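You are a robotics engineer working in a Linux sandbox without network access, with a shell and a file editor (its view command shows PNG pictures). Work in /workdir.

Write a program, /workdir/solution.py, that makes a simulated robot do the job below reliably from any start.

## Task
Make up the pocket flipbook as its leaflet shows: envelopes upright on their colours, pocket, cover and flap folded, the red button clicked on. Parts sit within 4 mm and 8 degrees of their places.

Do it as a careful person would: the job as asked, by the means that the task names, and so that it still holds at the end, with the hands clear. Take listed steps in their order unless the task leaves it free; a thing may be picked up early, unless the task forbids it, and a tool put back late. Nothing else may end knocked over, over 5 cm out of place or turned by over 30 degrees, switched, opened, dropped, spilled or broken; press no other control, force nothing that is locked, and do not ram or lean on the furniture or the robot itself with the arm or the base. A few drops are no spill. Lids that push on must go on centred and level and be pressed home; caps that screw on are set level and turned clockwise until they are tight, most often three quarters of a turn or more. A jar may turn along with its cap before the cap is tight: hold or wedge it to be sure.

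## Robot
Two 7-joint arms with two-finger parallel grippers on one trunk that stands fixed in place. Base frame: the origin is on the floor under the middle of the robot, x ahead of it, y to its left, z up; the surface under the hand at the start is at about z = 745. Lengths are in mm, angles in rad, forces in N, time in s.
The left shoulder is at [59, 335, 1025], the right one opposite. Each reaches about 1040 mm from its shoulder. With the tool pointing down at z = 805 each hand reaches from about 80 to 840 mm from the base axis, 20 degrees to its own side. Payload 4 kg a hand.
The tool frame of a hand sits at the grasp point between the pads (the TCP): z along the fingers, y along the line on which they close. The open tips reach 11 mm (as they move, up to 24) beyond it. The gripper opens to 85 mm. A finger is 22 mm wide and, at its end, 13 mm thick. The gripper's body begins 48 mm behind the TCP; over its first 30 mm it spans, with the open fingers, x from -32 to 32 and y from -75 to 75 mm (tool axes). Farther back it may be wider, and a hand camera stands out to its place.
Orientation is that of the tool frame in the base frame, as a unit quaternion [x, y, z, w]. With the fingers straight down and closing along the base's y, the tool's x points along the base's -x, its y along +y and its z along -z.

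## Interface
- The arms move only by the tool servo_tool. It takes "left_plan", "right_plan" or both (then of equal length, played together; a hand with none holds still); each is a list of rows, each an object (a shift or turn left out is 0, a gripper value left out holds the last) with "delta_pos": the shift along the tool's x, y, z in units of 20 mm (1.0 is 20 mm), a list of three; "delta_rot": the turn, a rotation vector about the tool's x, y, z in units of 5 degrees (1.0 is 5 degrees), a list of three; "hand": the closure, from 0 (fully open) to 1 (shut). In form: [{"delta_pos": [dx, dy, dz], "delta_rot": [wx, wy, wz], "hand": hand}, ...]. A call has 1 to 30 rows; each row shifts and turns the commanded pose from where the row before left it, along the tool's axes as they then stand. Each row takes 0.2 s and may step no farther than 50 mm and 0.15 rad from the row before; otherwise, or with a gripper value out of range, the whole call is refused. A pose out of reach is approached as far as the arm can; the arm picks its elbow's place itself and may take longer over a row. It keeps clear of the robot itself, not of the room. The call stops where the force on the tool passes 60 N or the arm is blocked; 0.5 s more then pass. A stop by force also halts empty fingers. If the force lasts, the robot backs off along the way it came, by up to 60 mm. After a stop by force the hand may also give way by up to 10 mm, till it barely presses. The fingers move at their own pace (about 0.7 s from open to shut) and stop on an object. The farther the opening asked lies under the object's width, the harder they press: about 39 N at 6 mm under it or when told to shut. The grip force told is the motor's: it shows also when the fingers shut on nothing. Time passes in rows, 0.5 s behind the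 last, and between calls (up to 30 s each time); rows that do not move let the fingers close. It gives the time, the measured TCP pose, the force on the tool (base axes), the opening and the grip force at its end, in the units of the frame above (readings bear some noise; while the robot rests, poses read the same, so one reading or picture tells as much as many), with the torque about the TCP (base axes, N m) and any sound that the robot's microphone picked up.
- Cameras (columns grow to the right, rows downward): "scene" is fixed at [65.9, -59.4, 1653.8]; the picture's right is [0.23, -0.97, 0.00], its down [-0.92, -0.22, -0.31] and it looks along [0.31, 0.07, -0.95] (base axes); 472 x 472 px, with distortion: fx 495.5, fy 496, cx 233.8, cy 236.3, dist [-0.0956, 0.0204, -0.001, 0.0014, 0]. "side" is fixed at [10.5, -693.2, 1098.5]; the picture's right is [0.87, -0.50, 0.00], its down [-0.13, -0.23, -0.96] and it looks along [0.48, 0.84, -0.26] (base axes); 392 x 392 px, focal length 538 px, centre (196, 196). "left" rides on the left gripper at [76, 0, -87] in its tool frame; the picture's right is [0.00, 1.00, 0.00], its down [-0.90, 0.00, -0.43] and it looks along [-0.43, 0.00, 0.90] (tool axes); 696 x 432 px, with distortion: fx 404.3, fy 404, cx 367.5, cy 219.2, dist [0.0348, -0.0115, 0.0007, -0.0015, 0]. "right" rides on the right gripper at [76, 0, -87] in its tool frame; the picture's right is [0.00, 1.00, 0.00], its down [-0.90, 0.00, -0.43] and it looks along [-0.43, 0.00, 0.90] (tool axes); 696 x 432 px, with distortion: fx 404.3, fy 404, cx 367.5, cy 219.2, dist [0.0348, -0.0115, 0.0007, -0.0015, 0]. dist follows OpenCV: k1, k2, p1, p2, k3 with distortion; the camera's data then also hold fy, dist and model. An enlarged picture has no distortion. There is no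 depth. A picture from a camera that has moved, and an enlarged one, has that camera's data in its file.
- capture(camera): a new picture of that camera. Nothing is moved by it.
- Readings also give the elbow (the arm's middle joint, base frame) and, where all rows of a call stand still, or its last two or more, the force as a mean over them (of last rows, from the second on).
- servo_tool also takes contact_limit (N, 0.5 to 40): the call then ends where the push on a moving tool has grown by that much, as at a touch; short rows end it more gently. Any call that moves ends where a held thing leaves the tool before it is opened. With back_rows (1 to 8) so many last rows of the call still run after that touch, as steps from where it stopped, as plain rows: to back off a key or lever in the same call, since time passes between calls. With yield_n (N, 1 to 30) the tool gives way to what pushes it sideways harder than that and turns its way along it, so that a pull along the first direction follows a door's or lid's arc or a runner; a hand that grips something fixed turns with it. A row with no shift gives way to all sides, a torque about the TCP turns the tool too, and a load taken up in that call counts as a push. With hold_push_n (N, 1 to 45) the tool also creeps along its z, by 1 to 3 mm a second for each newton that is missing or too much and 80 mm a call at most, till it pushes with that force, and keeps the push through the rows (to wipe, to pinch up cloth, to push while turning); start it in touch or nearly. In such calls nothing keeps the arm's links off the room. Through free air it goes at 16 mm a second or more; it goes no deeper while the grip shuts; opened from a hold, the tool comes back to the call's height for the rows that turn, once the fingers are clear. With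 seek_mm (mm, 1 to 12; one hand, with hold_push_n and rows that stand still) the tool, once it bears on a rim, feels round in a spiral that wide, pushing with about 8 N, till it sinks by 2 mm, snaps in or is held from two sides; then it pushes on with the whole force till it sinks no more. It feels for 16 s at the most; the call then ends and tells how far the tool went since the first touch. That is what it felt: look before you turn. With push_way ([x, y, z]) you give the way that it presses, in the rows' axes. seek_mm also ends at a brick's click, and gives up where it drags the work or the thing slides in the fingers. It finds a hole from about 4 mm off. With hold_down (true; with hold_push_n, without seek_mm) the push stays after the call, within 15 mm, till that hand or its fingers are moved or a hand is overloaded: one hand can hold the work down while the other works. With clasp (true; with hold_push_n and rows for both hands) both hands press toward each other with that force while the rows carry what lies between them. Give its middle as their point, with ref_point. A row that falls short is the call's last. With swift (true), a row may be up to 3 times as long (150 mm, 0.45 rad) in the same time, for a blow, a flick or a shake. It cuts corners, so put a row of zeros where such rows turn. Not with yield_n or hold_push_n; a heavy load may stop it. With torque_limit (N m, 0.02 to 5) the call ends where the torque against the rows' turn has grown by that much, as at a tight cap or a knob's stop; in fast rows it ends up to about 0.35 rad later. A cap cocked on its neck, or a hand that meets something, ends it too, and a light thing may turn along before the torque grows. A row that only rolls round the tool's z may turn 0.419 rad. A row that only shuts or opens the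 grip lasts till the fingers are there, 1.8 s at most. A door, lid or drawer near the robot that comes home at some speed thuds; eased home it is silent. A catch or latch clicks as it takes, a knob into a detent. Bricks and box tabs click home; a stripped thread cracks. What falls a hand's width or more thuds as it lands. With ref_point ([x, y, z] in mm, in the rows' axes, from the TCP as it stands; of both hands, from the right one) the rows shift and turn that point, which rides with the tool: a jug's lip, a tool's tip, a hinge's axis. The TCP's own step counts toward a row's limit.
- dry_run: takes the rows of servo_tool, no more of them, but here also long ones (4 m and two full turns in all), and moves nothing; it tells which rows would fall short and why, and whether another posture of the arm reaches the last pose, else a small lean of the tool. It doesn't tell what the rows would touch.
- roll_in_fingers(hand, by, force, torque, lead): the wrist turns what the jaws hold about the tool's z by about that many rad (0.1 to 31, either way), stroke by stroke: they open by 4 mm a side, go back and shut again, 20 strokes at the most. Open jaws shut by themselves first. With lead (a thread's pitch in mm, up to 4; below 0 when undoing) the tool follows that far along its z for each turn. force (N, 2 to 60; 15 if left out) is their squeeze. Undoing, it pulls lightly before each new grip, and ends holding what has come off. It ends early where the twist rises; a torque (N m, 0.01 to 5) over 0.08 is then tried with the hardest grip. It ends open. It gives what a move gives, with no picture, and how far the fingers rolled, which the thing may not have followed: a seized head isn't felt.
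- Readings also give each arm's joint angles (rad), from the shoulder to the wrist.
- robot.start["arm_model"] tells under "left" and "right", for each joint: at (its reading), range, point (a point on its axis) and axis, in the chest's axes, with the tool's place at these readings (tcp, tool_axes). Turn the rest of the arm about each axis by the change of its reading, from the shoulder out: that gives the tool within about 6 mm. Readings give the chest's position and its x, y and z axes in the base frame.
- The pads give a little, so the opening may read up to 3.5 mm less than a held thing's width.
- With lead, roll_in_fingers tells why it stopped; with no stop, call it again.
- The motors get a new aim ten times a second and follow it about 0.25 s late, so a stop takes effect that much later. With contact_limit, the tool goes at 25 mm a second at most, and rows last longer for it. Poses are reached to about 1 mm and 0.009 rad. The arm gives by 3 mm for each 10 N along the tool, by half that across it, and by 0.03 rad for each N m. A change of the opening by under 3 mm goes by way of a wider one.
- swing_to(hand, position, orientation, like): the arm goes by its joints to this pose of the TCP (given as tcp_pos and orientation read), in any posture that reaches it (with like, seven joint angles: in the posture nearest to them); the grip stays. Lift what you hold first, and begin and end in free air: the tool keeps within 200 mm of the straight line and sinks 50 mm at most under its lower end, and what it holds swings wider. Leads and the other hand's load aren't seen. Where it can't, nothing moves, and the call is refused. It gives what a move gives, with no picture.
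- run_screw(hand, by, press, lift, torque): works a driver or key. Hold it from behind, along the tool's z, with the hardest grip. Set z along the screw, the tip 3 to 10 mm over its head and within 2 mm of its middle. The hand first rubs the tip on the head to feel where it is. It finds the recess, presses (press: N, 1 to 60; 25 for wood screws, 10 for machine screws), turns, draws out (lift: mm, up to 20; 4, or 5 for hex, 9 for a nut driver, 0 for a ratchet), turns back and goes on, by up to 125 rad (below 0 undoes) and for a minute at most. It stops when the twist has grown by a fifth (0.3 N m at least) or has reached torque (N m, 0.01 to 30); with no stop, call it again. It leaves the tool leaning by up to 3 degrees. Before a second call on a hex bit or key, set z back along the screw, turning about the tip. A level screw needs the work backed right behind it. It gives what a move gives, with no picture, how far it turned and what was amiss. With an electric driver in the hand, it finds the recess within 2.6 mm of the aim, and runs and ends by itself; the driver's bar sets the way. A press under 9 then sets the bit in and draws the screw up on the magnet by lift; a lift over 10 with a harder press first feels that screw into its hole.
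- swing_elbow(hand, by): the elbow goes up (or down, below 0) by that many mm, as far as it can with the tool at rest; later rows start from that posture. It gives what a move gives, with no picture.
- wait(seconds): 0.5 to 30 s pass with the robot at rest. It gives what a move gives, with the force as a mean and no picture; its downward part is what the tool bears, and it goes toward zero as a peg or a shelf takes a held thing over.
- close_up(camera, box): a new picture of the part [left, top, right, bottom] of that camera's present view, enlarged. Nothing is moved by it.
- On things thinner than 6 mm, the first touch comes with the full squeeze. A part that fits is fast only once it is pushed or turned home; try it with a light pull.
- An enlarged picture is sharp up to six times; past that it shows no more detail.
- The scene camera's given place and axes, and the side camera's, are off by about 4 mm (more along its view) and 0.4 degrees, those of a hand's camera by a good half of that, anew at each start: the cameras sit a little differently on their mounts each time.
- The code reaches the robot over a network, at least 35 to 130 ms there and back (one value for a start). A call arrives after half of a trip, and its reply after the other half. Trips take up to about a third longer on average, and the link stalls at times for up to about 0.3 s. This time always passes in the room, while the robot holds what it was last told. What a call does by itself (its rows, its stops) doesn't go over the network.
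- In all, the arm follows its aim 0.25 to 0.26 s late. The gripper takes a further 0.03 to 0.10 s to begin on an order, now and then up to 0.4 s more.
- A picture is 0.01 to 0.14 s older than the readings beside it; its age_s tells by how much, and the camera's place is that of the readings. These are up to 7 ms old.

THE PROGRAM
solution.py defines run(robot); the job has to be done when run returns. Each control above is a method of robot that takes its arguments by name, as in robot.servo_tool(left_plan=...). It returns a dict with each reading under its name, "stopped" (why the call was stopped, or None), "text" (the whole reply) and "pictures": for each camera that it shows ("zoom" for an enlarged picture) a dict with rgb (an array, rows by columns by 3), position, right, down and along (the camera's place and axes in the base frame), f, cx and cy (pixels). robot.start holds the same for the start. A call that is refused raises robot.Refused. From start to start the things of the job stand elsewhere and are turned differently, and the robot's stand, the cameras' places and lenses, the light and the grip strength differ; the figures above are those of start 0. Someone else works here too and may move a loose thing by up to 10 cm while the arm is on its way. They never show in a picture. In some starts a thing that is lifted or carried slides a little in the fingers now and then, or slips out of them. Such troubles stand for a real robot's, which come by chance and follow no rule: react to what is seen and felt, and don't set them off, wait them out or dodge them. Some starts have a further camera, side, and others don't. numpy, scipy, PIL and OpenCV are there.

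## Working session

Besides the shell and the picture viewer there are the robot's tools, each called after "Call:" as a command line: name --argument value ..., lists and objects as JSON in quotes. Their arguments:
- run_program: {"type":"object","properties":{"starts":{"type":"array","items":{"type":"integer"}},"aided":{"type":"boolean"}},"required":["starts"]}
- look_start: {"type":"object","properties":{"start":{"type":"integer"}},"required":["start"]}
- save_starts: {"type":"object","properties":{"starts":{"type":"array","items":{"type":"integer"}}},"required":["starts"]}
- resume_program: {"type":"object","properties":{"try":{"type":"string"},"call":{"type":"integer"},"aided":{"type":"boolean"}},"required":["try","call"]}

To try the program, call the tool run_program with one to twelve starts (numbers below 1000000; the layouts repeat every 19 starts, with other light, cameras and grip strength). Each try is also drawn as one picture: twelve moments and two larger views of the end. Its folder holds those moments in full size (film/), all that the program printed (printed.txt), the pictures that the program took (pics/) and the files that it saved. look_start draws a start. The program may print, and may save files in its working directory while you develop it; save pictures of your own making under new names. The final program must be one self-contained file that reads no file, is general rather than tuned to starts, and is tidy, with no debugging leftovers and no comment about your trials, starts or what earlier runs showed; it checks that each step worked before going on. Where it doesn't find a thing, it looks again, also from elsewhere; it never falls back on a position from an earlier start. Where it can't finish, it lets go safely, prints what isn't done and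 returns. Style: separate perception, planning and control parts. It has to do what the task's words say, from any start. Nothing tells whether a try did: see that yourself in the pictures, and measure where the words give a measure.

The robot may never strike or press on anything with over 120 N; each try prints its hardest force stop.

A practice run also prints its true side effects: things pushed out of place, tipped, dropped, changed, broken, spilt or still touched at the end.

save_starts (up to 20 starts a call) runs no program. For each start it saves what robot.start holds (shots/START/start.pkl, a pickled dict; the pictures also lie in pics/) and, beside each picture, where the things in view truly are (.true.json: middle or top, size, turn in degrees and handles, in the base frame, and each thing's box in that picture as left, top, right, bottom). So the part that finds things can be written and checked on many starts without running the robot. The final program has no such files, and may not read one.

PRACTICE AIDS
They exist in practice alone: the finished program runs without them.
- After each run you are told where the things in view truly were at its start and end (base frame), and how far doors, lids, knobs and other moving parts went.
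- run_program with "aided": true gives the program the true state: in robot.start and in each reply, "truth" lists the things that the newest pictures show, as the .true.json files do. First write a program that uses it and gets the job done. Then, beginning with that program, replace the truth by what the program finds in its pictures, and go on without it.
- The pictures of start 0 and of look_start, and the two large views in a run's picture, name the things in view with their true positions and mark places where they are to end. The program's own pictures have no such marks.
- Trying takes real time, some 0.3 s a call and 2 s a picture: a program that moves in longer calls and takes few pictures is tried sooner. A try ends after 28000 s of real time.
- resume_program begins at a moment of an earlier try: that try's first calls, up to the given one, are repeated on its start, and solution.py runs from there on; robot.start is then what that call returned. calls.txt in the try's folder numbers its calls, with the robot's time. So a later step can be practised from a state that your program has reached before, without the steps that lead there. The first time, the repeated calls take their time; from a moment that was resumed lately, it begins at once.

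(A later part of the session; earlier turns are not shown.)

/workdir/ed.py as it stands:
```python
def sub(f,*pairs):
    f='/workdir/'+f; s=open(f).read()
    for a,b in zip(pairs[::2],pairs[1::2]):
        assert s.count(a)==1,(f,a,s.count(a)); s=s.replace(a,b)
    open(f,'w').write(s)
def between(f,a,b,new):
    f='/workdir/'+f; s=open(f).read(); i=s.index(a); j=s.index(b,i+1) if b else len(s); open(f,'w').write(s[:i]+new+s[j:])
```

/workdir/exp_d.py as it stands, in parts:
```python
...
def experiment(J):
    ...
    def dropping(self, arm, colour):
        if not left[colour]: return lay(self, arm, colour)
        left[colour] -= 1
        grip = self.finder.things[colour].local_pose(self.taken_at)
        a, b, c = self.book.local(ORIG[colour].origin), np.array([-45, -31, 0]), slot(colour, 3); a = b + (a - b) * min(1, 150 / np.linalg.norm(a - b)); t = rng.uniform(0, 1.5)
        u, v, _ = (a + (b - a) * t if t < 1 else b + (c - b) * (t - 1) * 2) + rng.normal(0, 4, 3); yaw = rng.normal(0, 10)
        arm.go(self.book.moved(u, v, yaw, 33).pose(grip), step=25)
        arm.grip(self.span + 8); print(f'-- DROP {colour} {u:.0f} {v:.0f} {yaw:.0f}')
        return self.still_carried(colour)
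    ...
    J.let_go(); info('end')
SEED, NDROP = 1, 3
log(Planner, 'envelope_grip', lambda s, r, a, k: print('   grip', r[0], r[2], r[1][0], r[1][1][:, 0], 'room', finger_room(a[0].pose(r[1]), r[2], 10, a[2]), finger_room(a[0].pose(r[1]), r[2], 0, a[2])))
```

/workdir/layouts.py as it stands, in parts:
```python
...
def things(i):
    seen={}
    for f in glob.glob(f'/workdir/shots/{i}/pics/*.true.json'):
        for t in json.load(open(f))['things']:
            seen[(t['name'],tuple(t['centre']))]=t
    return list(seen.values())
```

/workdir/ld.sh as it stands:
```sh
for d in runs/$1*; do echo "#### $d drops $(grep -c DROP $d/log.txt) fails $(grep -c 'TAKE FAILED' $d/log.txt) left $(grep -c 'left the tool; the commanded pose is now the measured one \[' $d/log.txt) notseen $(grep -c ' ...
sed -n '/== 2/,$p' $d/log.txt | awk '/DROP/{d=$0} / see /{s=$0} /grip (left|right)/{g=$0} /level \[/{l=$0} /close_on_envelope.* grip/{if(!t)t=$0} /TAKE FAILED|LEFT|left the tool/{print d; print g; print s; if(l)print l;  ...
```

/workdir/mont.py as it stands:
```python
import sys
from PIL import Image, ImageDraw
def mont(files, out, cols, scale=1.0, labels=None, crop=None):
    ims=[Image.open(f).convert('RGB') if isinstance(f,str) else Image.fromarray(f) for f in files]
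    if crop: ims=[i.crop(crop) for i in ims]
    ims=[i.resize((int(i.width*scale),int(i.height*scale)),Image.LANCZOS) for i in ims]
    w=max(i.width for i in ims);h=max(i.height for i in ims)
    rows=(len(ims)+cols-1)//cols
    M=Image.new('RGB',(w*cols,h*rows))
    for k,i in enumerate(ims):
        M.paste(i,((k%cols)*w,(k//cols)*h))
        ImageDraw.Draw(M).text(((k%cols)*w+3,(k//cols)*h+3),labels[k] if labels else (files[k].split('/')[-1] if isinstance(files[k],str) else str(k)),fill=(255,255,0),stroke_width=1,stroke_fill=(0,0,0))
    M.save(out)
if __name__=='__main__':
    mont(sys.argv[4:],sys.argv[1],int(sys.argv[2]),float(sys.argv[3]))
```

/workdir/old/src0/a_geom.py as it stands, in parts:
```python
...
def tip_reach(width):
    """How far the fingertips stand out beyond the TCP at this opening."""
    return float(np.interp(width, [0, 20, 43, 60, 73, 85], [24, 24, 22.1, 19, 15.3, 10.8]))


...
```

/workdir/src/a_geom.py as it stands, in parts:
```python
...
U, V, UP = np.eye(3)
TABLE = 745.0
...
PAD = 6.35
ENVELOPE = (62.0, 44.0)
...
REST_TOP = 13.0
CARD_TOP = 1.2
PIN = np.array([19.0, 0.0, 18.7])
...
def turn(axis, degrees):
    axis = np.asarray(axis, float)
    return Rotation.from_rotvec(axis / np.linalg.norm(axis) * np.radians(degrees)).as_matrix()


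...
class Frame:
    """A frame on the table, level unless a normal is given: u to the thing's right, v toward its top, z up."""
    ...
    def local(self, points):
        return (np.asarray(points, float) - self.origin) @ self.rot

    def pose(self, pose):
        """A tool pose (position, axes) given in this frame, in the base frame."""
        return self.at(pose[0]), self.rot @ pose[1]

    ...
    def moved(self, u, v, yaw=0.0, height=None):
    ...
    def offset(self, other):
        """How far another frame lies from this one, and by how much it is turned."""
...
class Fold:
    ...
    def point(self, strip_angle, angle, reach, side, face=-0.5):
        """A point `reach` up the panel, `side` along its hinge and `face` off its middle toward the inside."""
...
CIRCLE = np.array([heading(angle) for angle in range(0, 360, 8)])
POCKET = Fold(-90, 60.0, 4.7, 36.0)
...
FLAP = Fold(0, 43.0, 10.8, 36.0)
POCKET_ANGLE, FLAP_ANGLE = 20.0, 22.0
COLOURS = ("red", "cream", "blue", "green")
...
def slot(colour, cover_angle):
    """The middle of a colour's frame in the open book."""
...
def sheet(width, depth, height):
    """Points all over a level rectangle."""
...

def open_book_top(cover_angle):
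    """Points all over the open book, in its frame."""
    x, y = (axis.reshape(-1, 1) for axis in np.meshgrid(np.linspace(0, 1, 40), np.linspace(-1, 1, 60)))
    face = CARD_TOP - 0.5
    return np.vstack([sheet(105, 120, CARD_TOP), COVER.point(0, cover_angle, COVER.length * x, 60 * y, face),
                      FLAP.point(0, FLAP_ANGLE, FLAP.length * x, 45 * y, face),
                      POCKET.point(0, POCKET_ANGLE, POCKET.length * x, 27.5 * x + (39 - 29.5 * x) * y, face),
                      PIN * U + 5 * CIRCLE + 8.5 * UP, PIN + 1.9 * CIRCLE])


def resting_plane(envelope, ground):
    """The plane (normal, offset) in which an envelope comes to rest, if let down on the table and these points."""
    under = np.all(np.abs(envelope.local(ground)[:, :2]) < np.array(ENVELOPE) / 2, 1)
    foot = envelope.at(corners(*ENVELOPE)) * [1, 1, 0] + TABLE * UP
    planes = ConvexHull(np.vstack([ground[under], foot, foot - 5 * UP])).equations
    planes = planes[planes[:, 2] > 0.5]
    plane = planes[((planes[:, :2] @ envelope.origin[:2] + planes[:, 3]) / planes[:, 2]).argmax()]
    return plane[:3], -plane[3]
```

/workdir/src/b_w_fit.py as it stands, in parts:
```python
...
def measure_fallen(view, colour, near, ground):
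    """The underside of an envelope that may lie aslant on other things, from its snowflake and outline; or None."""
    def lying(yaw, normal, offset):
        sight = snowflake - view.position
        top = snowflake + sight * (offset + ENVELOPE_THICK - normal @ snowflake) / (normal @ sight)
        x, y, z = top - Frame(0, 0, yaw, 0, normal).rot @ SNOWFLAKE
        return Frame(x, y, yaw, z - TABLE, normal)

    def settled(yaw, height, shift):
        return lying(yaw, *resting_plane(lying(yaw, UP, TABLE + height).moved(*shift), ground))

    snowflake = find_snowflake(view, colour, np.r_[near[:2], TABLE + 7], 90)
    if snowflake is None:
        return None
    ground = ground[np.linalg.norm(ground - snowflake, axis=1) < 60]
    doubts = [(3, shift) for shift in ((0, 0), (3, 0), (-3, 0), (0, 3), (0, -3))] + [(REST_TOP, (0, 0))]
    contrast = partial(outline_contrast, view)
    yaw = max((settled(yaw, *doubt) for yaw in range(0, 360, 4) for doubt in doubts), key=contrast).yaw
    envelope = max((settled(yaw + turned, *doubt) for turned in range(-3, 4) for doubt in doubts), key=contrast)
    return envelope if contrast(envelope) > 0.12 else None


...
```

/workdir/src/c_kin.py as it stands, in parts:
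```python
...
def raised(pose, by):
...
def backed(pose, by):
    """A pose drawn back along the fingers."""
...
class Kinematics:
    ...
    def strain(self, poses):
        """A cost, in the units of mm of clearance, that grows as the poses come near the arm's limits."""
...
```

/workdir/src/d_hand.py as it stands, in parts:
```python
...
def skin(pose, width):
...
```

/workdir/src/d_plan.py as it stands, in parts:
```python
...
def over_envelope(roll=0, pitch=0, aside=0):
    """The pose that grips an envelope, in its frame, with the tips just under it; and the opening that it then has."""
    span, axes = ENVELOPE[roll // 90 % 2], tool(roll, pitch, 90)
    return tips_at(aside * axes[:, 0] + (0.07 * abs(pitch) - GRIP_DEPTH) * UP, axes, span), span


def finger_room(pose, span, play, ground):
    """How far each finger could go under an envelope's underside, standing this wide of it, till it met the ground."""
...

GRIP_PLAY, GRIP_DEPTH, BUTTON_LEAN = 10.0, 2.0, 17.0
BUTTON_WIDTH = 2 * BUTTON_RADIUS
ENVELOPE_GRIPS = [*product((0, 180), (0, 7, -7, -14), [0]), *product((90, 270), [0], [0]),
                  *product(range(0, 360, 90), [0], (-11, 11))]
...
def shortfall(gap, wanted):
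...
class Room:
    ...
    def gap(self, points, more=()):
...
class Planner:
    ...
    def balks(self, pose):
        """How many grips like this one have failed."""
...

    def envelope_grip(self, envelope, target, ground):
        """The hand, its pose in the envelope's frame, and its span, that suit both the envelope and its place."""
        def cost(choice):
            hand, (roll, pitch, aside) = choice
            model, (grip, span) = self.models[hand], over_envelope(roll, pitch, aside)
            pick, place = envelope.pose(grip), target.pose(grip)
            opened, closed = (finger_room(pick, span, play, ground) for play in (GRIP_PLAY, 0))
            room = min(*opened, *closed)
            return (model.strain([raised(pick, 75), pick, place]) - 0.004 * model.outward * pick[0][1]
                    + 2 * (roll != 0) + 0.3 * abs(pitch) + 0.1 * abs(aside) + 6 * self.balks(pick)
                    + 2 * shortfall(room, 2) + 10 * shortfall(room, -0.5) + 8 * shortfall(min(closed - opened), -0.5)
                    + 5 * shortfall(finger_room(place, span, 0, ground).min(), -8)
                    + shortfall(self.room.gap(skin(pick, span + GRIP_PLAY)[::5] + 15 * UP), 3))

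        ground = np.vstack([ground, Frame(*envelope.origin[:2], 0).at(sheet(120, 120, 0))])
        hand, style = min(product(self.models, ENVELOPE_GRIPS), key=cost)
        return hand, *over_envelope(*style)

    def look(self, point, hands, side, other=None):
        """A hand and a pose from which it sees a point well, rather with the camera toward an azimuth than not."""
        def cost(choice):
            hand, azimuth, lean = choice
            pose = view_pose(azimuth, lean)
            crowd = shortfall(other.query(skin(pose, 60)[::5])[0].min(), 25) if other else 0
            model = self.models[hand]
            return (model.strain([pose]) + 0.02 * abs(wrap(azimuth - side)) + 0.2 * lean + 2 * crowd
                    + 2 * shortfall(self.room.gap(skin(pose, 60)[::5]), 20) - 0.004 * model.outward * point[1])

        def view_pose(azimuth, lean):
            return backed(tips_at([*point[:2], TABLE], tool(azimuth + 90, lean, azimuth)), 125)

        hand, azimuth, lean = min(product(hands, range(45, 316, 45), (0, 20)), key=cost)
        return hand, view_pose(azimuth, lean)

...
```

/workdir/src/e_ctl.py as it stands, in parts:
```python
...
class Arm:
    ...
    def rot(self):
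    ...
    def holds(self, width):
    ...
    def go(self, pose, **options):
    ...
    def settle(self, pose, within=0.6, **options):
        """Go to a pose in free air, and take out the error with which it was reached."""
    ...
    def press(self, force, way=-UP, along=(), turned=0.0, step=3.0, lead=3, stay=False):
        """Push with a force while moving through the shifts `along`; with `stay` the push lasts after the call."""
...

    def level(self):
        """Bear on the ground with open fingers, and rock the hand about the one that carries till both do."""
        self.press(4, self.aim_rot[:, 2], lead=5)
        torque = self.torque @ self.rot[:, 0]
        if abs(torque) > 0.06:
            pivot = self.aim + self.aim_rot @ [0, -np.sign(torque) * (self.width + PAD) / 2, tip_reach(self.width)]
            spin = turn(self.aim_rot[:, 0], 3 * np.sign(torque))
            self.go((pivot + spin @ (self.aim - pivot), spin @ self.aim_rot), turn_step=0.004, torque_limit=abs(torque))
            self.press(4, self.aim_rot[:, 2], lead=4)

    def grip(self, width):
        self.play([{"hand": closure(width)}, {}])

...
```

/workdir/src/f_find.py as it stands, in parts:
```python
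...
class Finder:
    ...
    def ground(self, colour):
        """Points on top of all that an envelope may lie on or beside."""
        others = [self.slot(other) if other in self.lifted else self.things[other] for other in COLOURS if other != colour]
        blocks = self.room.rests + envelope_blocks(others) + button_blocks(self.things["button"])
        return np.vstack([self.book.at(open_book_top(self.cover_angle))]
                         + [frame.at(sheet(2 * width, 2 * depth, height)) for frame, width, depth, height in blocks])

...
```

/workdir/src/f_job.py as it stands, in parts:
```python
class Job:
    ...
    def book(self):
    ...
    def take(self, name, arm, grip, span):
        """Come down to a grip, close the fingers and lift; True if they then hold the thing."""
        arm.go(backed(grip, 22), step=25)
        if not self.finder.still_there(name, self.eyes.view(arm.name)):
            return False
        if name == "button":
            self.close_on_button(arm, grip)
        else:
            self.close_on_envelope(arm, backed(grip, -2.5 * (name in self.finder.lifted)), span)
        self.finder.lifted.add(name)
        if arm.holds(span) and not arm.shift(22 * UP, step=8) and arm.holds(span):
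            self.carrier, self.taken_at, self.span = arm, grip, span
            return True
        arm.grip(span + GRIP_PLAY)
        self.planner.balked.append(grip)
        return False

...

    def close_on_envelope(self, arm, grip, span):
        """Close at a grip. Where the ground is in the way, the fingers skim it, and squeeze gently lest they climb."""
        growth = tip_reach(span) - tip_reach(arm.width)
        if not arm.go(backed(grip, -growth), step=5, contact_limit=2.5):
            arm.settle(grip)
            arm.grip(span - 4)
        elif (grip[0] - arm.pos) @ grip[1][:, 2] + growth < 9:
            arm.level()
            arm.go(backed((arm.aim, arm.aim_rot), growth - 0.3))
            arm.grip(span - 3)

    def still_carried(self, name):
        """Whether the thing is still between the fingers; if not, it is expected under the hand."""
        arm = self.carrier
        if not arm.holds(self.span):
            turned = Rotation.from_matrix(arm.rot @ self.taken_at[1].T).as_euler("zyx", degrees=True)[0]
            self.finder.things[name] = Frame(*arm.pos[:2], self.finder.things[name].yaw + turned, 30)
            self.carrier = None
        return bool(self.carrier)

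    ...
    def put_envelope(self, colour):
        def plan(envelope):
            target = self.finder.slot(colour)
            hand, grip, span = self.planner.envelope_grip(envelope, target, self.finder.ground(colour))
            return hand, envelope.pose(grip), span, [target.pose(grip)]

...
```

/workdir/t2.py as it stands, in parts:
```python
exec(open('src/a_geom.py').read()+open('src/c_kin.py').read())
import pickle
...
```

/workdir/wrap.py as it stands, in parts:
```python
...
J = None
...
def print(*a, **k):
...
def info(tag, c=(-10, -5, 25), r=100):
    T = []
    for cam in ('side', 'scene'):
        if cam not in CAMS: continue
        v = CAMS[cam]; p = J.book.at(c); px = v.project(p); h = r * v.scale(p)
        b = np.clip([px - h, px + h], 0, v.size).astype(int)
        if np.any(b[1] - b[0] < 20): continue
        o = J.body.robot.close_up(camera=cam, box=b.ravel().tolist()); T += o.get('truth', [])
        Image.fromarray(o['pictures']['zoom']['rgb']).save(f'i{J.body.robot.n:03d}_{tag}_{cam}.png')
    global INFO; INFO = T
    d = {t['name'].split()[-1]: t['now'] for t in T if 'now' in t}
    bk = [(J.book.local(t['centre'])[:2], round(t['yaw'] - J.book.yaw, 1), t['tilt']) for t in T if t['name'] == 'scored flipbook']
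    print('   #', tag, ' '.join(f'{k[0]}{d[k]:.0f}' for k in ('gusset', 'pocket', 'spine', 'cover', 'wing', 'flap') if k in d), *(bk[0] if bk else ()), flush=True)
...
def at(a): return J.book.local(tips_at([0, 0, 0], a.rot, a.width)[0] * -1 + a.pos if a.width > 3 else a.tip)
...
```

Call:
resume_program --try "061_start55" --call 45 --aided true

```text
start 55: the program ran to its end; ended at 608 s after 386 calls; force stops 0; side effects: none; picture: runs/064_start55/film.png
truly, at the start (base frame, mm): scored flipbook middle [437.0, -16.0, 755.0], turned -104.0 degrees; hook-backed envelope middle [440.0, 177.0, 759.0], turned -70.0 degrees; hook-backed envelope middle [452.0, -202.0, 759.0], turned -75.0 degrees; hook-backed envelope middle [535.0, -180.0, 759.0], turned -75.0 degrees; hook-backed envelope middle [360.0, 147.0, 759.0], turned -70.0 degrees; closure button middle [317.0, -11.0, 751.0], turned 150.0 degrees; snowy roof middle [472.0, 298.0, 775.0], turned -90.0 degrees; window wall middle [569.0, 330.0, 780.0], turned -90.0 degrees; tall fir half middle [631.0, 310.0, 797.0], turned -90.0 degrees; envelope rest middle [400.0, 162.0, 751.0], turned 20.0 degrees; scored flipbook cover middle [459.0, 75.0, 751.0], turned to 6.9 degrees (shut 90.0, open 0.0); envelope rest middle [493.0, -191.0, 751.0], turned 15.0 degrees; scored flipbook closure flap middle [420.0, -84.0, 752.0], turned to 22.0 degrees (shut 90.0, open 0.0); scored flipbook wing middle [425.0, -63.0, 746.0], turned to -0.0 degrees (shut 90.0, open 0.0); pocket flipbook leaflet middle [710.0, 7.0, 878.0], turned -88.0 degrees; gable wall middle [631.0, 394.0, 806.0], turned -90.0 degrees
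truly, at the end (base frame, mm): scored flipbook middle [449.0, -36.0, 762.0], turned -115.0 degrees; hook-backed envelope middle [460.0, 65.0, 755.0], turned -115.0 degrees; hook-backed envelope middle [452.0, -202.0, 759.0], turned -75.0 degrees; hook-backed envelope middle [535.0, -180.0, 759.0], turned -75.0 degrees; hook-backed envelope middle [360.0, 147.0, 759.0], turned -70.0 degrees; closure button middle [550.0, 26.0, 754.0], turned 75.0 degrees; scored flipbook cover middle [489.0, 48.0, 757.0], turned to 6.0 degrees (shut 90.0, open 0.0); scored flipbook spine middle [470.0, 7.0, 753.0], turned to -0.6 degrees (shut 90.0, open 0.0); scored flipbook gusset middle [394.0, -11.0, 746.0], turned to 1.0 degrees (shut 90.0, open 0.0); envelope rest middle [400.0, 162.0, 751.0], turned 20.0 degrees; scored flipbook pocket middle [374.0, -14.0, 750.0], turned to 19.9 degrees (shut 90.0, open 0.0); scored flipbook wing middle [430.0, -81.0, 753.0], turned to -0.3 degrees (shut 90.0, open 0.0); scored flipbook closure flap middle [420.0, -100.0, 759.0], turned to 21.4 degrees (shut 90.0, open 0.0); snowy roof middle [472.0, 298.0, 775.0], turned -90.0 degrees; pocket flipbook leaflet middle [710.0, 7.0, 878.0], turned -88.0 degrees; battery tea light middle [370.0, 305.0, 763.0], turned -90.0 degrees
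truly, parts that move: scored flipbook cover turns from 90 (shut) to 0 (open) degrees: 6.9 at the start, 1 to 6.9 on the way, 6 at the end; scored flipbook closure flap turns from 90 (shut) to 0 (open) degrees: 22 at the start, 21.4 to 22 on the way, 21.4 at the end; scored flipbook wing turns from 90 (shut) to 0 (open) degrees: -0 at the start, -0.5 to -0 on the way, -0.3 at the end; scored flipbook spine turns from 90 (shut) to 0 (open) degrees: -0 at the start, -3.2 to -0 on the way, -0.6 at the end; scored flipbook gusset turns from 90 (shut) to 0 (open) degrees: -0 at the start, -0 to 1.4 on the way, 1 at the end; scored flipbook pocket turns from 90 (shut) to 0 (open) degrees: 20 at the start, 19.9 to 20 on the way, 19.9 at the end
```

```bash
cd /workdir; grep 'RES\|# lift' runs/064*/log.txt | sed 's/RES //; s/g-\?[0-9]* p[0-9]* //; s/w-\?[0-9] f[0-9]*//' | tr -s ' ' | awk '/^ \[/{printf "\n"} {printf "%s |", $0}'
```

```text
 [-89.7 27.8 1.4] [-0.01, -0.03, -0.01] [-0.1 0. ] |E (-90, 27) roll0 True w62.1/12 F5 -> w62.1/11 at [-88.9 27.2 2.2] cover 1.6 | # lift s-2 c5 [1.5 0.8] -0.0 0 |
 [-90.7 27.7 1.4] [-0.01, -0.01, 0.03] [0. 0.] |F (-90, 27) roll0 True w61.8/11 F3 -> w61.8/10 at [-91.4 27.1 2.2] cover 1.4 | # lift s-3 c3 [-0.5 -0.6] -0.1 0 |
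 [-91. 27.7 1.5] [0.03, 0.03, 0.03] [-0.1 0. ] |D (-90, 27) roll0 True w62.0/14 F3 -> w62.0/14 at [-91.2 27.2 2. ] cover 1.2 | # lift s-2 c5 [0.7 0.6] -0.1 0 |
 [-88.9 27.3 1.6] [-0.07, 0.03, 0.03] [-0.3 -0. ] |E (-90, 27) roll90 True w44.2/11 F7 -> w44.2/11 at [-89.2 27.3 2.1] cover 1.3 | # lift s-2 c4 [1.9 1.4] -0.1 0 |
 [-90.6 27.1 1.7] [0.03, 0.01, -0.03] [0.2 0.1] |F (-90, 27) roll90 True w44.1/10 F4 -> w44.1/10 at [-90.3 26.4 2.2] cover 1.4 | # lift s-3 c3 [1.3 1.5] -0.1 0 |
 [-89.8 26.4 1.7] [-0.06, -0.06, -0.02] [ 0.1 -0.1] |D (-90, 27) roll90 True w43.9/14 F6 -> w43.9/13 at [-90.2 26.1 2.3] cover 1.6 | # lift s-2 c5 [2.2 1.5] 0.1 0 |
 [-96.2 -27.8 1.5] [-0.02, 0.02, -0.01] [-0.2 0. ] |E (-96, -27) roll0 True w62.3/14 F6 -> w62.3/14 at [-95.9 -28.9 1.8] cover 0.8 | # lift s-3 c3 [0.8 0.1] -0.0 0 |
 [-96.2 -29.2 1.7] [-0.05, -0.02, -0.01] [-0. -0.1] |F (-96, -27) roll0 True w62.0/10 F0 -> w62.0/10 at [-96.1 -29. 2.1] cover 1.1 | # lift s-2 c4 [0.8 0.8] 0.1 0 |
 [-97.5 -24.9 1.5] [-0.1, 0.04, 0.01] [-0.2 0. ] |D (-96, -27) roll0 True w61.9/13 F3 -> w61.9/13 at [-96.7 -25.7 2.1] cover 1.1 | # lift s-3 c3 [-0.7 -0.4] -0.0 0 |
 [-96.5 -24.5 1.5] [-0.04, -0.01, 0.01] [ 0.1 -0.1] |E (-96, -27) roll90 True w43.9/13 F4 -> w43.9/13 at [-96.8 -25.2 2.1] cover 1.1 | # lift s-3 c3 [1.7 1. ] 0.1 0 |
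 [-96.3 -25.3 1.3] [-0.05, 0.02, 0.02] [ 0.2 -0. ] |F (-96, -27) roll90 True w44.1/10 F4 -> w44.1/10 at [-96.7 -25.4 2.2] cover 1.3 | # lift s-3 c3 [0.7 2.5] -0.4 0 |
 [-96.1 -29.6 1.6] [0.04, 0.02, -0.0] [-0.1 0.1] |D (-96, -27) roll90 True w44.1/10 F4 -> w44.1/11 at [-96.4 -28.7 2.1] cover 1.2 | # lift s-3 c3 [1.6 2.5] -0.1 0 |
 [-91. 11.3 1.5] [0.0, 0.04, -0.01] [-0.4 -0.1] |E (-90, 27) roll0 True w61.8/13 F5 -> w61.8/14 at [-91.6 10.9 2.1] cover 1.2 | # lift s-2 c2 [1.6 0.3] 0.2 0 |
 [-92.4 11.6 10.6] [0.04, -0.02, -0.01] [-0.1 0. ] |F (-90, 27) roll0 True w62.1/11 F3 -> w62.1/11 at [-92.9 11.3 10.3] cover 12.4 | # lift s-1 c6 [ 5.4 -1.4] -1.2 3 |
 [-97.3 34.5 11.6] [-0.0, -0.07, -0.02] [-0.3 0.1] |D (-90, 27) roll0 True w61.9/13 F5 -> w61.9/13 at [-97. 33.9 10.5] cover 8.7 | # lift s-1 c6 [0.4 7.4] 0.6 3 |
 [-89.2 18. 12.9] [0.11, -0.02, -0.04] [-0.2 -0.1] |E (-90, 27) roll90 False w41.2/1 F4 -> w41.2/1 at [-89.1 16.8 8.9] cover 11.7 |
 [-88.8 17.1 13.1] [0.09, -0.01, 0.02] [-0.1 -0.4] |F (-90, 27) roll90 False w41.2/0 F2 -> w41.2/0 at [-88.8 16.4 8.8] cover 10.5 |
 [-88.5 17.3 11.4] [0.06, 0.03, -0.03] [-0.2 -3.2] |D (-90, 27) roll90 False w41.2/2 F4 -> w41.2/2 at [-88.5 16.5 9.1] cover 11.0 |
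 [-88.8 18.5 11.1] [0.0, 0.02, -0.06] [-0.4 -0.1] |E (-96, -27) roll0 True w62.5/13 F6 -> w62.5/14 at [-89.3 17.5 11.1] cover 14.2 | # lift s-2 c4 [-0.4 -0.7] -0.3 6 |
 [-94.4 -27.7 7. ] [0.06, -0.07, 0.02] [-0. -0.2] |F (-96, -27) roll0 True w62.7/14 F3 -> w62.7/14 at [-94.7 -28.5 12.1] cover 14.2 | # lift s-0 c6 [ 3.1 -14.3] -2.3 2 |
 [-96.9 -28.8 4.2] [-0.0, -0.0, 0.04] [0. 0.2] |D (-96, -27) roll0 False w58.8/0 F0 -> w58.8/0 at [-96.9 -28.3 12.6] cover 14.2 |
 [-99.7 -16. 1.4] [-0.06, 0.0, -0.02] [ 0.2 -0.1] |E (-96, -27) roll90 True w44.0/10 F4 -> w44.0/11 at [-100.3 -16.8 2.2] cover 1.2 | # lift s-2 c4 [1. 1.5] 0.1 0 |
 [-96.2 -28.4 1.7] [-0.01, -0.01, -0.01] [ 0.1 -0.2] |F (-96, -27) roll90 True w43.9/10 F3 -> w43.9/10 at [-95.7 -28.5 2.1] cover 1.2 | # lift s-3 c3 [2.3 3.9] -1.0 0 |
 [-95.6 -22.6 7.7] [0.17, 0.02, -0.02] [-0.1 -3.5] |D (-96, -27) roll90 False w40.7/1 F4 -> w40.7/1 at [-95.8 -24.6 7.3] cover 7.9 |
```

```bash
cd /workdir; ls runs/064_start55/ | grep lift | head -40 | tr '\n' ' '; python mont.py view/m.png 5 0.7 $(ls runs/064_start55/i*lift_side.png | head -15)
```

```text
i072_lift_side.png i073_lift_scene.png i088_lift_side.png i089_lift_scene.png i104_lift_side.png i105_lift_scene.png i121_lift_side.png i122_lift_scene.png i137_lift_side.png i138_lift_scene.png i153_lift_side.png i154_lift_scene.png i170_lift_side.png i171_lift_scene.png i186_lift_side.png i187_lift_scene.png i202_lift_side.png i203_lift_scene.png i219_lift_side.png i220_lift_scene.png i235_lift_side.png i236_lift_scene.png i251_lift_side.png i252_lift_scene.png i268_lift_side.png i269_lift_scene.png i284_lift_side.png i285_lift_scene.png i300_lift_side.png i301_lift_scene.png i355_lift_side.png i356_lift_scene.png i371_lift_side.png i372_lift_scene.png i397_lift_side.png i398_lift_scene.png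 i413_lift_side.png i414_lift_scene.png 
```

View /workdir/view/m.png

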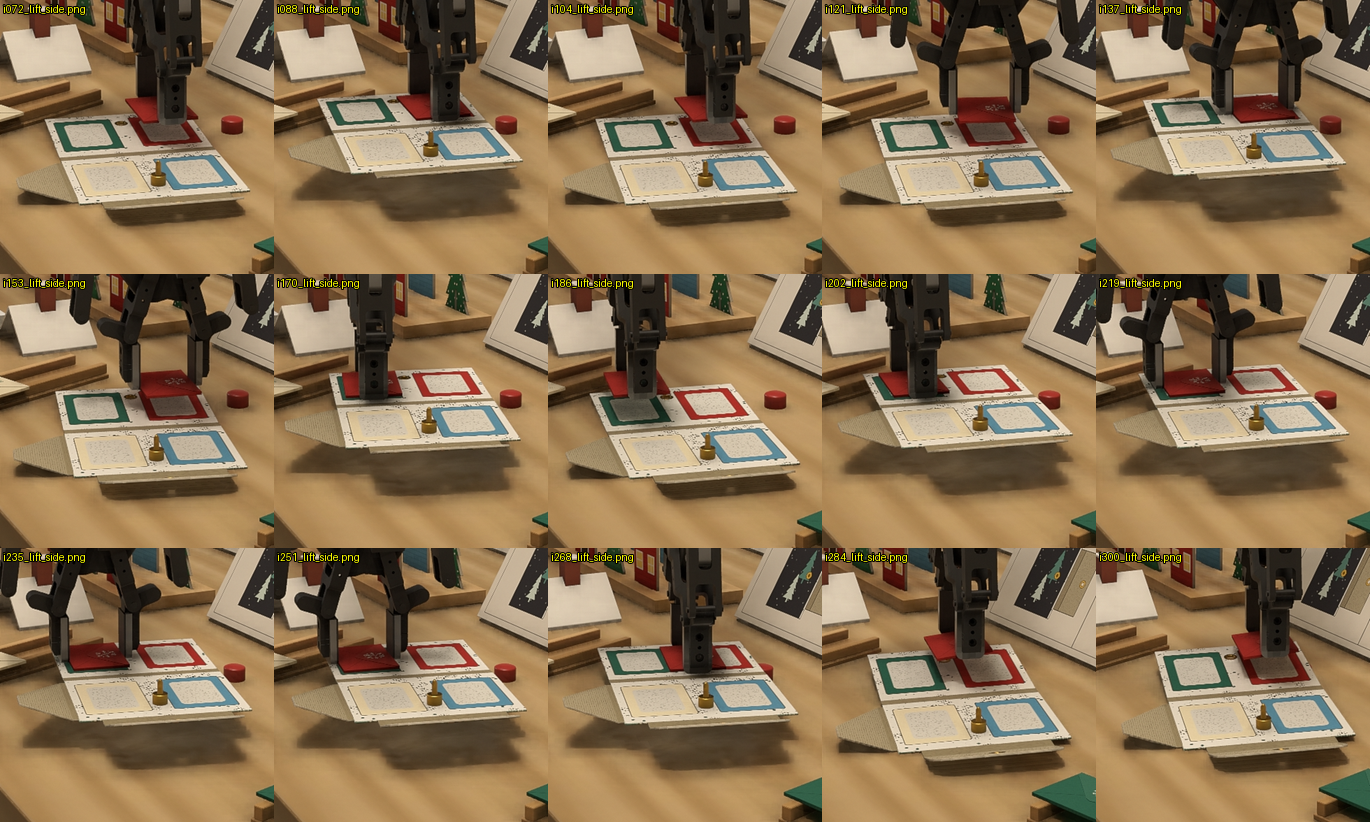

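```bash
cd /workdir; cat > e1.py <<'EOF'
from ed import *
between('src/a_geom.py','def open_book_top','def resting_plane','''def open_book_top():
    """Points all over the open book, in its frame, with the cover down as it is under a finger."""
    x, y = (axis.reshape(-1, 1) for axis in np.meshgrid(np.linspace(0, 1, 25), np.linspace(-1, 1, 60)))
    return np.vstack([sheet(188, 120, CARD_TOP) - 40.5 * U, FLAP.point(0, FLAP_ANGLE, FLAP.length * x, 45 * y, 0.7),
                      POCKET.point(0, POCKET_ANGLE, POCKET.length * x, 27.5 * x + (39 - 29.5 * x) * y, 0.7),
                      PIN * U + 5 * CIRCLE + 8.5 * UP, PIN + 1.9 * CIRCLE])


''')
sub('src/f_find.py','open_book_top(self.cover_angle)','open_book_top()','''        others = [self.slot(other) if other in self.lifted else self.things[other] for other in COLOURS if other != colour]
''','''        others = [self.book.moved(*slot(other, 0)[:2], 0, CARD_TOP) if other in self.lifted else self.things[other]
                  for other in COLOURS if other != colour]
''')
sub('src/b_w_fit.py','''    def settled(yaw, height, shift):
        return lying(yaw, *resting_plane(lying(yaw, UP, TABLE + height).moved(*shift), ground))
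''','''    def settled(yaw, height, shift, sag):
        under = ground - sag * (ground[:, 2:] - TABLE) * UP
        return lying(yaw, *resting_plane(lying(yaw, UP, TABLE + height).moved(*shift), under))
''','''    doubts = [(3, shift) for shift in ((0, 0), (3, 0), (-3, 0), (0, 3), (0, -3))] + [(REST_TOP, (0, 0))]
''','''    doubts = [(3, shift, 0) for shift in ((0, 0), (3, 0), (-3, 0), (0, 3), (0, -3))]
    doubts += [(REST_TOP, (0, 0), 0), (3, (0, 0), 0.5)]
''')
sub('src/d_plan.py','(0.07 * abs(pitch) - GRIP_DEPTH) * UP','-GRIP_DEPTH * UP','aside * axes[:, 0] + -GRIP','aside * axes[:, 0] - GRIP','GRIP_DEPTH, BUTTON_LEAN = 10.0, 2.0','GRIP_DEPTH, BUTTON_LEAN = 9.0, 2.5')
between('src/d_plan.py','    def envelope_grip','    def look(','''    def envelope_grip(self, envelope, target, ground, clinging):
        """The hand, its pose in the envelope's frame, and its span, that suit both the envelope and its place.

        An envelope that may cling to a patch is rather taken across its depth, as it can then be peeled off.
        """
        def rooms(grip, span):
            return (finger_room(envelope.pose(grip), span, play, ground) for play in (GRIP_PLAY, 0))

        def cost(choice):
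            hand, (roll, pitch, aside) = choice
            model, (grip, span) = self.models[hand], over_envelope(roll, pitch, aside)
            pick, place = envelope.pose(grip), target.pose(grip)
            opened, closed = rooms(grip, span)
            room = min(*opened, *closed)
            return (model.strain([raised(pick, 75), pick, place]) - 0.004 * model.outward * pick[0][1]
                    + 2 * (roll != 0) + 0.3 * abs(pitch) + 0.1 * abs(aside) + 6 * self.balks(pick)
                    + 2 * shortfall(room, 2) + 10 * shortfall(room, -0.5) + 8 * shortfall(min(closed - opened), -0.5)
                    + 5 * shortfall(finger_room(place, span, 0, ground).min(), -4)
                    + 8 * (clinging and span == ENVELOPE[0])
                    + shortfall(self.room.gap(skin(pick, span + GRIP_PLAY)[::5] + 15 * UP), 3))

        ground = np.vstack([ground, Frame(*envelope.origin[:2], 0).at(sheet(120, 120, 0))])
        hand, style = min(product(self.models, ENVELOPE_GRIPS), key=cost)
        grip, span = over_envelope(*style)
        return hand, backed(grip, np.clip(GRIP_DEPTH - np.min([*rooms(grip, span)]), 0, GRIP_DEPTH)), span

''')
between('src/e_ctl.py','    def level(','    def grip(','''    def rock(self, side, degrees, **options):
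        """Turn the hand about the tip of the finger on one side, so that the other finger rises."""
        pivot = self.aim + self.aim_rot @ [0, side * (self.width / 2 + PAD), tip_reach(self.width)]
        spin = turn(self.aim_rot[:, 0], side * degrees)
        self.go((pivot + spin @ (self.aim - pivot), spin @ self.aim_rot), **options)

    def level(self):
        """Bear on the ground with open fingers, and rock the hand about the one that carries till both do."""
        self.press(4, self.aim_rot[:, 2], lead=5)
        torque = self.torque @ self.rot[:, 0]
        if abs(torque) > 0.1:
            self.rock(-np.sign(torque), -3, turn_step=0.004, torque_limit=0.7 * abs(torque))
            self.press(4, self.aim_rot[:, 2], lead=4)

''')
sub('src/f_job.py','self.close_on_envelope(arm, backed(grip, -2.5 * (name in self.finder.lifted)), span)','grip = self.close_on_envelope(arm, grip, span, 3 * (name in self.finder.lifted))',
'''            hand, grip, span = self.planner.envelope_grip(envelope, target, self.finder.ground(colour))
''','''            clinging = any(envelope.offset(self.finder.slot(patch))[0] < 25 for patch in COLOURS)
            hand, grip, span = self.planner.envelope_grip(envelope, target, self.finder.ground(colour), clinging)
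''')
between('src/f_job.py','    def close_on_envelope','    def still_carried','''    def close_on_envelope(self, arm, grip, span, doubt):
        """Close at a grip, or deeper by `doubt` if there is room; gives the grip that it came to.

        Where the ground is in the way, the fingers skim it and squeeze gently, lest they climb the envelope.
        One of them then holds the book down while the other peels the envelope off.
        """
        growth = tip_reach(span) - tip_reach(arm.width)
        if not arm.go(backed(grip, -doubt - growth), step=5, contact_limit=2.5):
            grip = backed(grip, -doubt / 2)
            arm.settle(grip)
            arm.grip(span - 4)
        elif (grip[0] - arm.pos) @ grip[1][:, 2] + growth < 7:
            arm.level()
            arm.go(backed((arm.aim, arm.aim_rot), growth - 0.3))
            arm.grip(span - 3)
            if arm.holds(span):
                arm.rock(np.sign((self.book.at([-45, 0, 0]) - arm.pos) @ arm.rot[:, 1]), 9, turn_step=0.03)
        return grip

''')
sub('wrap.py',"bk = [(J.book.local(t['centre'])[:2],","bk = [(J.book.local(t['centre']) - [0, 0, 10],")
sub('exp_d.py',"u, v, _ = (a","info('carry'); u, v, _ = (a") 
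sub('exp_d.py',"        arm.go(self.book.moved(u, v, yaw, 33)","        if PATCH: u, v, _ = slot(COLOURS[rng.integers(COLOURS.index(colour), 4)], 3) + rng.normal(0, 6, 3)\n        arm.go(self.book.moved(u, v, yaw, 33)","SEED, NDROP = 1, 3","SEED, NDROP, PATCH = 1, 4, True")
EOF
python e1.py; python - <<'EOF'
import numpy as np
# sign check of rock: finger on side +1 is the pivot, finger at -y must rise (tool z points down)
from scipy.spatial.transform import Rotation as R
print((R.from_rotvec([0.1,0,0]).as_matrix()@np.array([0,-60,0]))[2],'<0 means away from the fingertips direction = up')
EOF
python build.py dev exp=exp_d.py
```

```text
-5.990004998809689 <0 means away from the fingertips direction = up
```

Call:
run_program --starts '[55,68]' --aided true

```text
start 55: the program ran to its end; ended at 866 s after 471 calls; force stops 0; side effects: none; picture: runs/065_start55/film.png
truly, at the start (base frame, mm): scored flipbook middle [437.0, -16.0, 755.0], turned -104.0 degrees; hook-backed envelope middle [440.0, 177.0, 759.0], turned -70.0 degrees; hook-backed envelope middle [452.0, -202.0, 759.0], turned -75.0 degrees; hook-backed envelope middle [535.0, -180.0, 759.0], turned -75.0 degrees; hook-backed envelope middle [360.0, 147.0, 759.0], turned -70.0 degrees; closure button middle [317.0, -11.0, 751.0], turned 150.0 degrees; snowy roof middle [472.0, 298.0, 775.0], turned -90.0 degrees; window wall middle [569.0, 330.0, 780.0], turned -90.0 degrees; tall fir half middle [631.0, 310.0, 797.0], turned -90.0 degrees; envelope rest middle [400.0, 162.0, 751.0], turned 20.0 degrees; scored flipbook cover middle [459.0, 75.0, 751.0], turned to 6.9 degrees (shut 90.0, open 0.0); envelope rest middle [493.0, -191.0, 751.0], turned 15.0 degrees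; scored flipbook closure flap middle [420.0, -84.0, 752.0], turned to 22.0 degrees (shut 90.0, open 0.0); scored flipbook wing middle [425.0, -63.0, 746.0], turned to -0.0 degrees (shut 90.0, open 0.0); pocket flipbook leaflet middle [710.0, 7.0, 878.0], turned -88.0 degrees; gable wall middle [631.0, 394.0, 806.0], turned -90.0 degrees
truly, at the end (base frame, mm): scored flipbook middle [438.0, -20.0, 755.0], turned -104.0 degrees; hook-backed envelope middle [491.0, 64.0, 748.0], turned -104.0 degrees; hook-backed envelope middle [431.0, 77.0, 748.0], turned -104.0 degrees; hook-backed envelope middle [469.0, -27.0, 748.0], turned -105.0 degrees; hook-backed envelope middle [409.0, -12.0, 748.0], turned -104.0 degrees; closure button middle [541.0, 45.0, 751.0], turned 151.0 degrees; village base middle [400.0, 530.0, 754.0], turned -90.0 degrees; battery tea light middle [370.0, 305.0, 763.0], turned -90.0 degrees; snowy roof middle [472.0, 298.0, 775.0], turned -90.0 degrees; door wall middle [569.0, 498.0, 796.0], turned -90.0 degrees; short fir half middle [569.0, 414.0, 785.0], turned -90.0 degrees; window wall middle [569.0, 330.0, 780.0], turned -90.0 degrees; window wall middle [569.0, 582.0, 790.0], turned -90.0 degrees; gable wall middle [631.0, 394.0, 806.0], turned -90.0 degrees; window wall middle [631.0, 478.0, 790.0], turned -90.0 degrees; envelope rest middle [400.0, 162.0, 751.0], turned 20.0 degrees
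truly, parts that move: scored flipbook cover turns from 90 (shut) to 0 (open) degrees: 6.9 at the start, 2.8 to 6.9 on the way, 3.3 at the end; scored flipbook closure flap turns from 90 (shut) to 0 (open) degrees: 22 at the start, 22 to 22 on the way, 22 at the end; scored flipbook wing turns from 90 (shut) to 0 (open) degrees: -0 at the start, -0 to 0.6 on the way, 0.5 at the end; scored flipbook pocket turns from 90 (shut) to 0 (open) degrees: 20 at the start, 20 to 20 on the way, 20 at the end; scored flipbook spine turns from 90 (shut) to 0 (open) degrees: -0 at the start, -3.3 to 0.5 on the way, -3 at the end; scored flipbook gusset turns from 90 (shut) to 0 (open) degrees: -0 at the start, -0 to 0.9 on the way, 0.8 at the end

start 68: the program ran to its end; ended at 984 s after 463 calls; force stops 0; side effects: none; picture: runs/065_start68/film.png
truly, at the start (base frame, mm): scored flipbook middle [373.0, -65.0, 755.0], turned -92.0 degrees; hook-backed envelope middle [446.0, 160.0, 759.0], turned -91.0 degrees; hook-backed envelope middle [263.0, -203.0, 759.0], turned -93.0 degrees; hook-backed envelope middle [349.0, -208.0, 759.0], turned -93.0 degrees; hook-backed envelope middle [360.0, 162.0, 759.0], turned -91.0 degrees; closure button middle [480.0, 88.0, 751.0], turned -111.0 degrees; pocket flipbook leaflet middle [658.0, 9.0, 878.0], turned -76.0 degrees; tall fir half middle [531.0, 310.0, 797.0], turned -90.0 degrees; envelope rest middle [403.0, 161.0, 751.0], turned -1.0 degrees; window wall middle [469.0, 330.0, 780.0], turned -90.0 degrees; snowy roof middle [372.0, 298.0, 775.0], turned -90.0 degrees; scored flipbook cover middle [375.0, 29.0, 751.0], turned to 6.9 degrees (shut 90.0, open 0.0); gable wall middle [531.0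, 394.0, 806.0], turned -90.0 degrees; scored flipbook spine middle [374.0, -17.0, 746.0], turned to -0.0 degrees (shut 90.0, open 0.0); short fir half middle [469.0, 414.0, 785.0], turned -90.0 degrees; envelope rest middle [306.0, -206.0, 751.0], turned -3.0 degrees
truly, at the end (base frame, mm): scored flipbook middle [372.0, -49.0, 755.0], turned -91.0 degrees; hook-backed envelope middle [402.0, 42.0, 748.0], turned -89.0 degrees; hook-backed envelope middle [342.0, 44.0, 748.0], turned -91.0 degrees; hook-backed envelope middle [401.0, -50.0, 748.0], turned -89.0 degrees; hook-backed envelope middle [341.0, -49.0, 748.0], turned -91.0 degrees; closure button middle [480.0, 88.0, 751.0], turned -111.0 degrees; short fir half middle [469.0, 414.0, 785.0], turned -90.0 degrees; door wall middle [469.0, 498.0, 796.0], turned -90.0 degrees; snowy roof middle [372.0, 298.0, 775.0], turned -90.0 degrees; village base middle [300.0, 530.0, 754.0], turned -90.0 degrees; window wall middle [469.0, 330.0, 780.0], turned -90.0 degrees; battery tea light middle [270.0, 305.0, 763.0], turned -90.0 degrees; gable wall middle [531.0, 394.0, 806.0], turned -90.0 degrees; window wall middle [469.0, 582.0, 790.0], turned -90.0 degrees; window wall middle [531.0, 478.0, 790.0], turned -90.0 degrees; tall fir half middle [531.0, 310.0, 797.0], turned -90.0 degrees
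truly, parts that move: scored flipbook cover turns from 90 (shut) to 0 (open) degrees: 6.9 at the start, -0.2 to 6.9 on the way, 2.4 at the end; scored flipbook spine turns from 90 (shut) to 0 (open) degrees: -0 at the start, -3.2 to 0.5 on the way, -2.6 at the end; scored flipbook gusset turns from 90 (shut) to 0 (open) degrees: -0 at the start, -0 to 0.9 on the way, 0.5 at the end; scored flipbook pocket turns from 90 (shut) to 0 (open) degrees: 20 at the start, 20 to 20 on the way, 20 at the end; scored flipbook wing turns from 90 (shut) to 0 (open) degrees: -0 at the start, -0 to 0.8 on the way, 0.4 at the end; scored flipbook closure flap turns from 90 (shut) to 0 (open) degrees: 22 at the start, 22 to 22 on the way, 22 at the end
```

```bash
cd /workdir; sh ld.sh 065; grep -h '# carry' runs/065*/log.txt | sed 's/.*\[//' | tr -s ' ' | tr '\n' '|'; echo; grep -h 'offset' runs/065*/log.txt | tr '\n' ' '
```

```text
#### runs/065_start55 drops 16 fails 1 left 1 notseen 0
-- DROP red -98 37 3
   grip left 62.0 [-0.  -0.  18.4] [-0. -1.  0.] room [1.9 1.9] [1.9 1.9]
 122 see red True (497.1,71.1,-101.0,h1) err [ 1.3 -0.8] 1.0 z4 t2
   level [0.08, 0.01, 0.03] [-0.  -0.3] [-97.7  35.5   1. ]
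 128 close_on_envelope<take l grip  [-99.3  36.6   1.5] F [-1. -0.  8.] w61.9/11
   grip left 62.0 [-0.  -0.  18.4] [-0. -1.  0.] room [1.9 1.9] [1.9 1.9]
 122 see red True (497.1,71.1,-101.0,h1) err [ 1.3 -0.8] 1.0 z4 t2
   level [0.08, 0.01, 0.03] [-0.  -0.3] [-97.7  35.5   1. ]
 128 close_on_envelope<take l grip  [-99.3  36.6   1.5] F [-1. -0.  8.] w61.9/11
#### runs/065_start68 drops 15 fails 1 left 2 notseen 0
-- DROP cream -75 -39 13
   grip right 62.0 [-0.  -0.  15.9] [-0. -1.  0.] room [4. 4.] [4. 4.]
 222 see blue True (349.3,-207.2,-92.9,h13) err [ 0.8 -0.3] -0.1 z12 t0
 230 close_on_envelope<take r grip  [163.3 -20.6  10.3] F [ 1.  0. -1.] w62.0/8
-- DROP blue -4 30 22
   grip right 62.0 [-0.  -0.  18.4] [-0. -1.  0.] room [1.9 1.9] [1.9 1.9]
 315 see blue True (399.2,-40.7,-65.0,h1) err [ 0.2 -0.3] -1.0 z2 t0
   level [-0.02, -0.01, -0.01] [0.1 0. ] [-3.6 29.9  1.4]
 321 close_on_envelope<take r grip  [-4.  30.2  1.5] F [-0. -1.  3.] w62.2/7
   grip left 44.0 [ 0.  -0.  21.9] [ 1. -0.  0.] room [2.5 2.5] [2.5 2.5]
 332 see blue True (337.4,1.8,-87.0,h2,t2) err [0.9 0.5] 0.0 z4 t0
   level [-0.03, -0.04, 0.02] [ 1.8 -0.1] [-47.4 -29.6   1.8]
 338 close_on_envelope<take l grip  [-46.4 -29.7   1.8] F [-0. -0.  4.] w44.1/6
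-0.1 0.7 0. ] -0.0 0|-0. -0.8 0. ] 0.0 0|1.2 1.5 0. ] 0.1 0|0.9 1.8 0. ] 0.2 0|1.4 1.1 0. ] -0.2 0|1.3 1.3 0. ] 0.8 0|-0.2 -0.2 0. ] -0.2 0|0.6 2.2 0. ] 0.9 0|0.8 2.3 0. ] 0.6 0|1.8 0.5 0. ] 0.6 0|-1.4 0.4 0. ] 0.7 0|1.9 0.4 0. ] 0.6 0|1.1 1.2 0. ] -0.2 0| 1.9 -0. 0. ] -0.2 0|0.5 1.1 0. ] -0.2 0|1.1 2.2 0. ] -0.2 0| 0.2 -0.3 0. ] -0.5 0| 0. -0.6 0. ] 0.5 0| 1.1 -1. 0. ] 0.1 0| 1. -0.2 0. ] 0.1 0| 0.9 -0.7 0. ] 1.0 0|-0.6 -1.9 0. ] 0.1 0|-0.2 -2.1 0. ] -0.0 0|-0.3 -0.6 0. ] -0.2 0|-0.1 -0.8 0. ] -0.3 0|1.1 0. 0. ] 0.7 0| 0.6 -0.6 0. ] 0.1 0|-0. -0.4 0. ] 0.2 0|1. 0.4 0. ] -0.7 0|0.5 1. 0. ] -0.4 0| 2. -0.8 0. ] -0.0 0|
 offset 0.5  offset 0.7  offset 0.5  offset 1.0  offset 2.5  offset 0.5  offset 2.1  offset 1.0 
```

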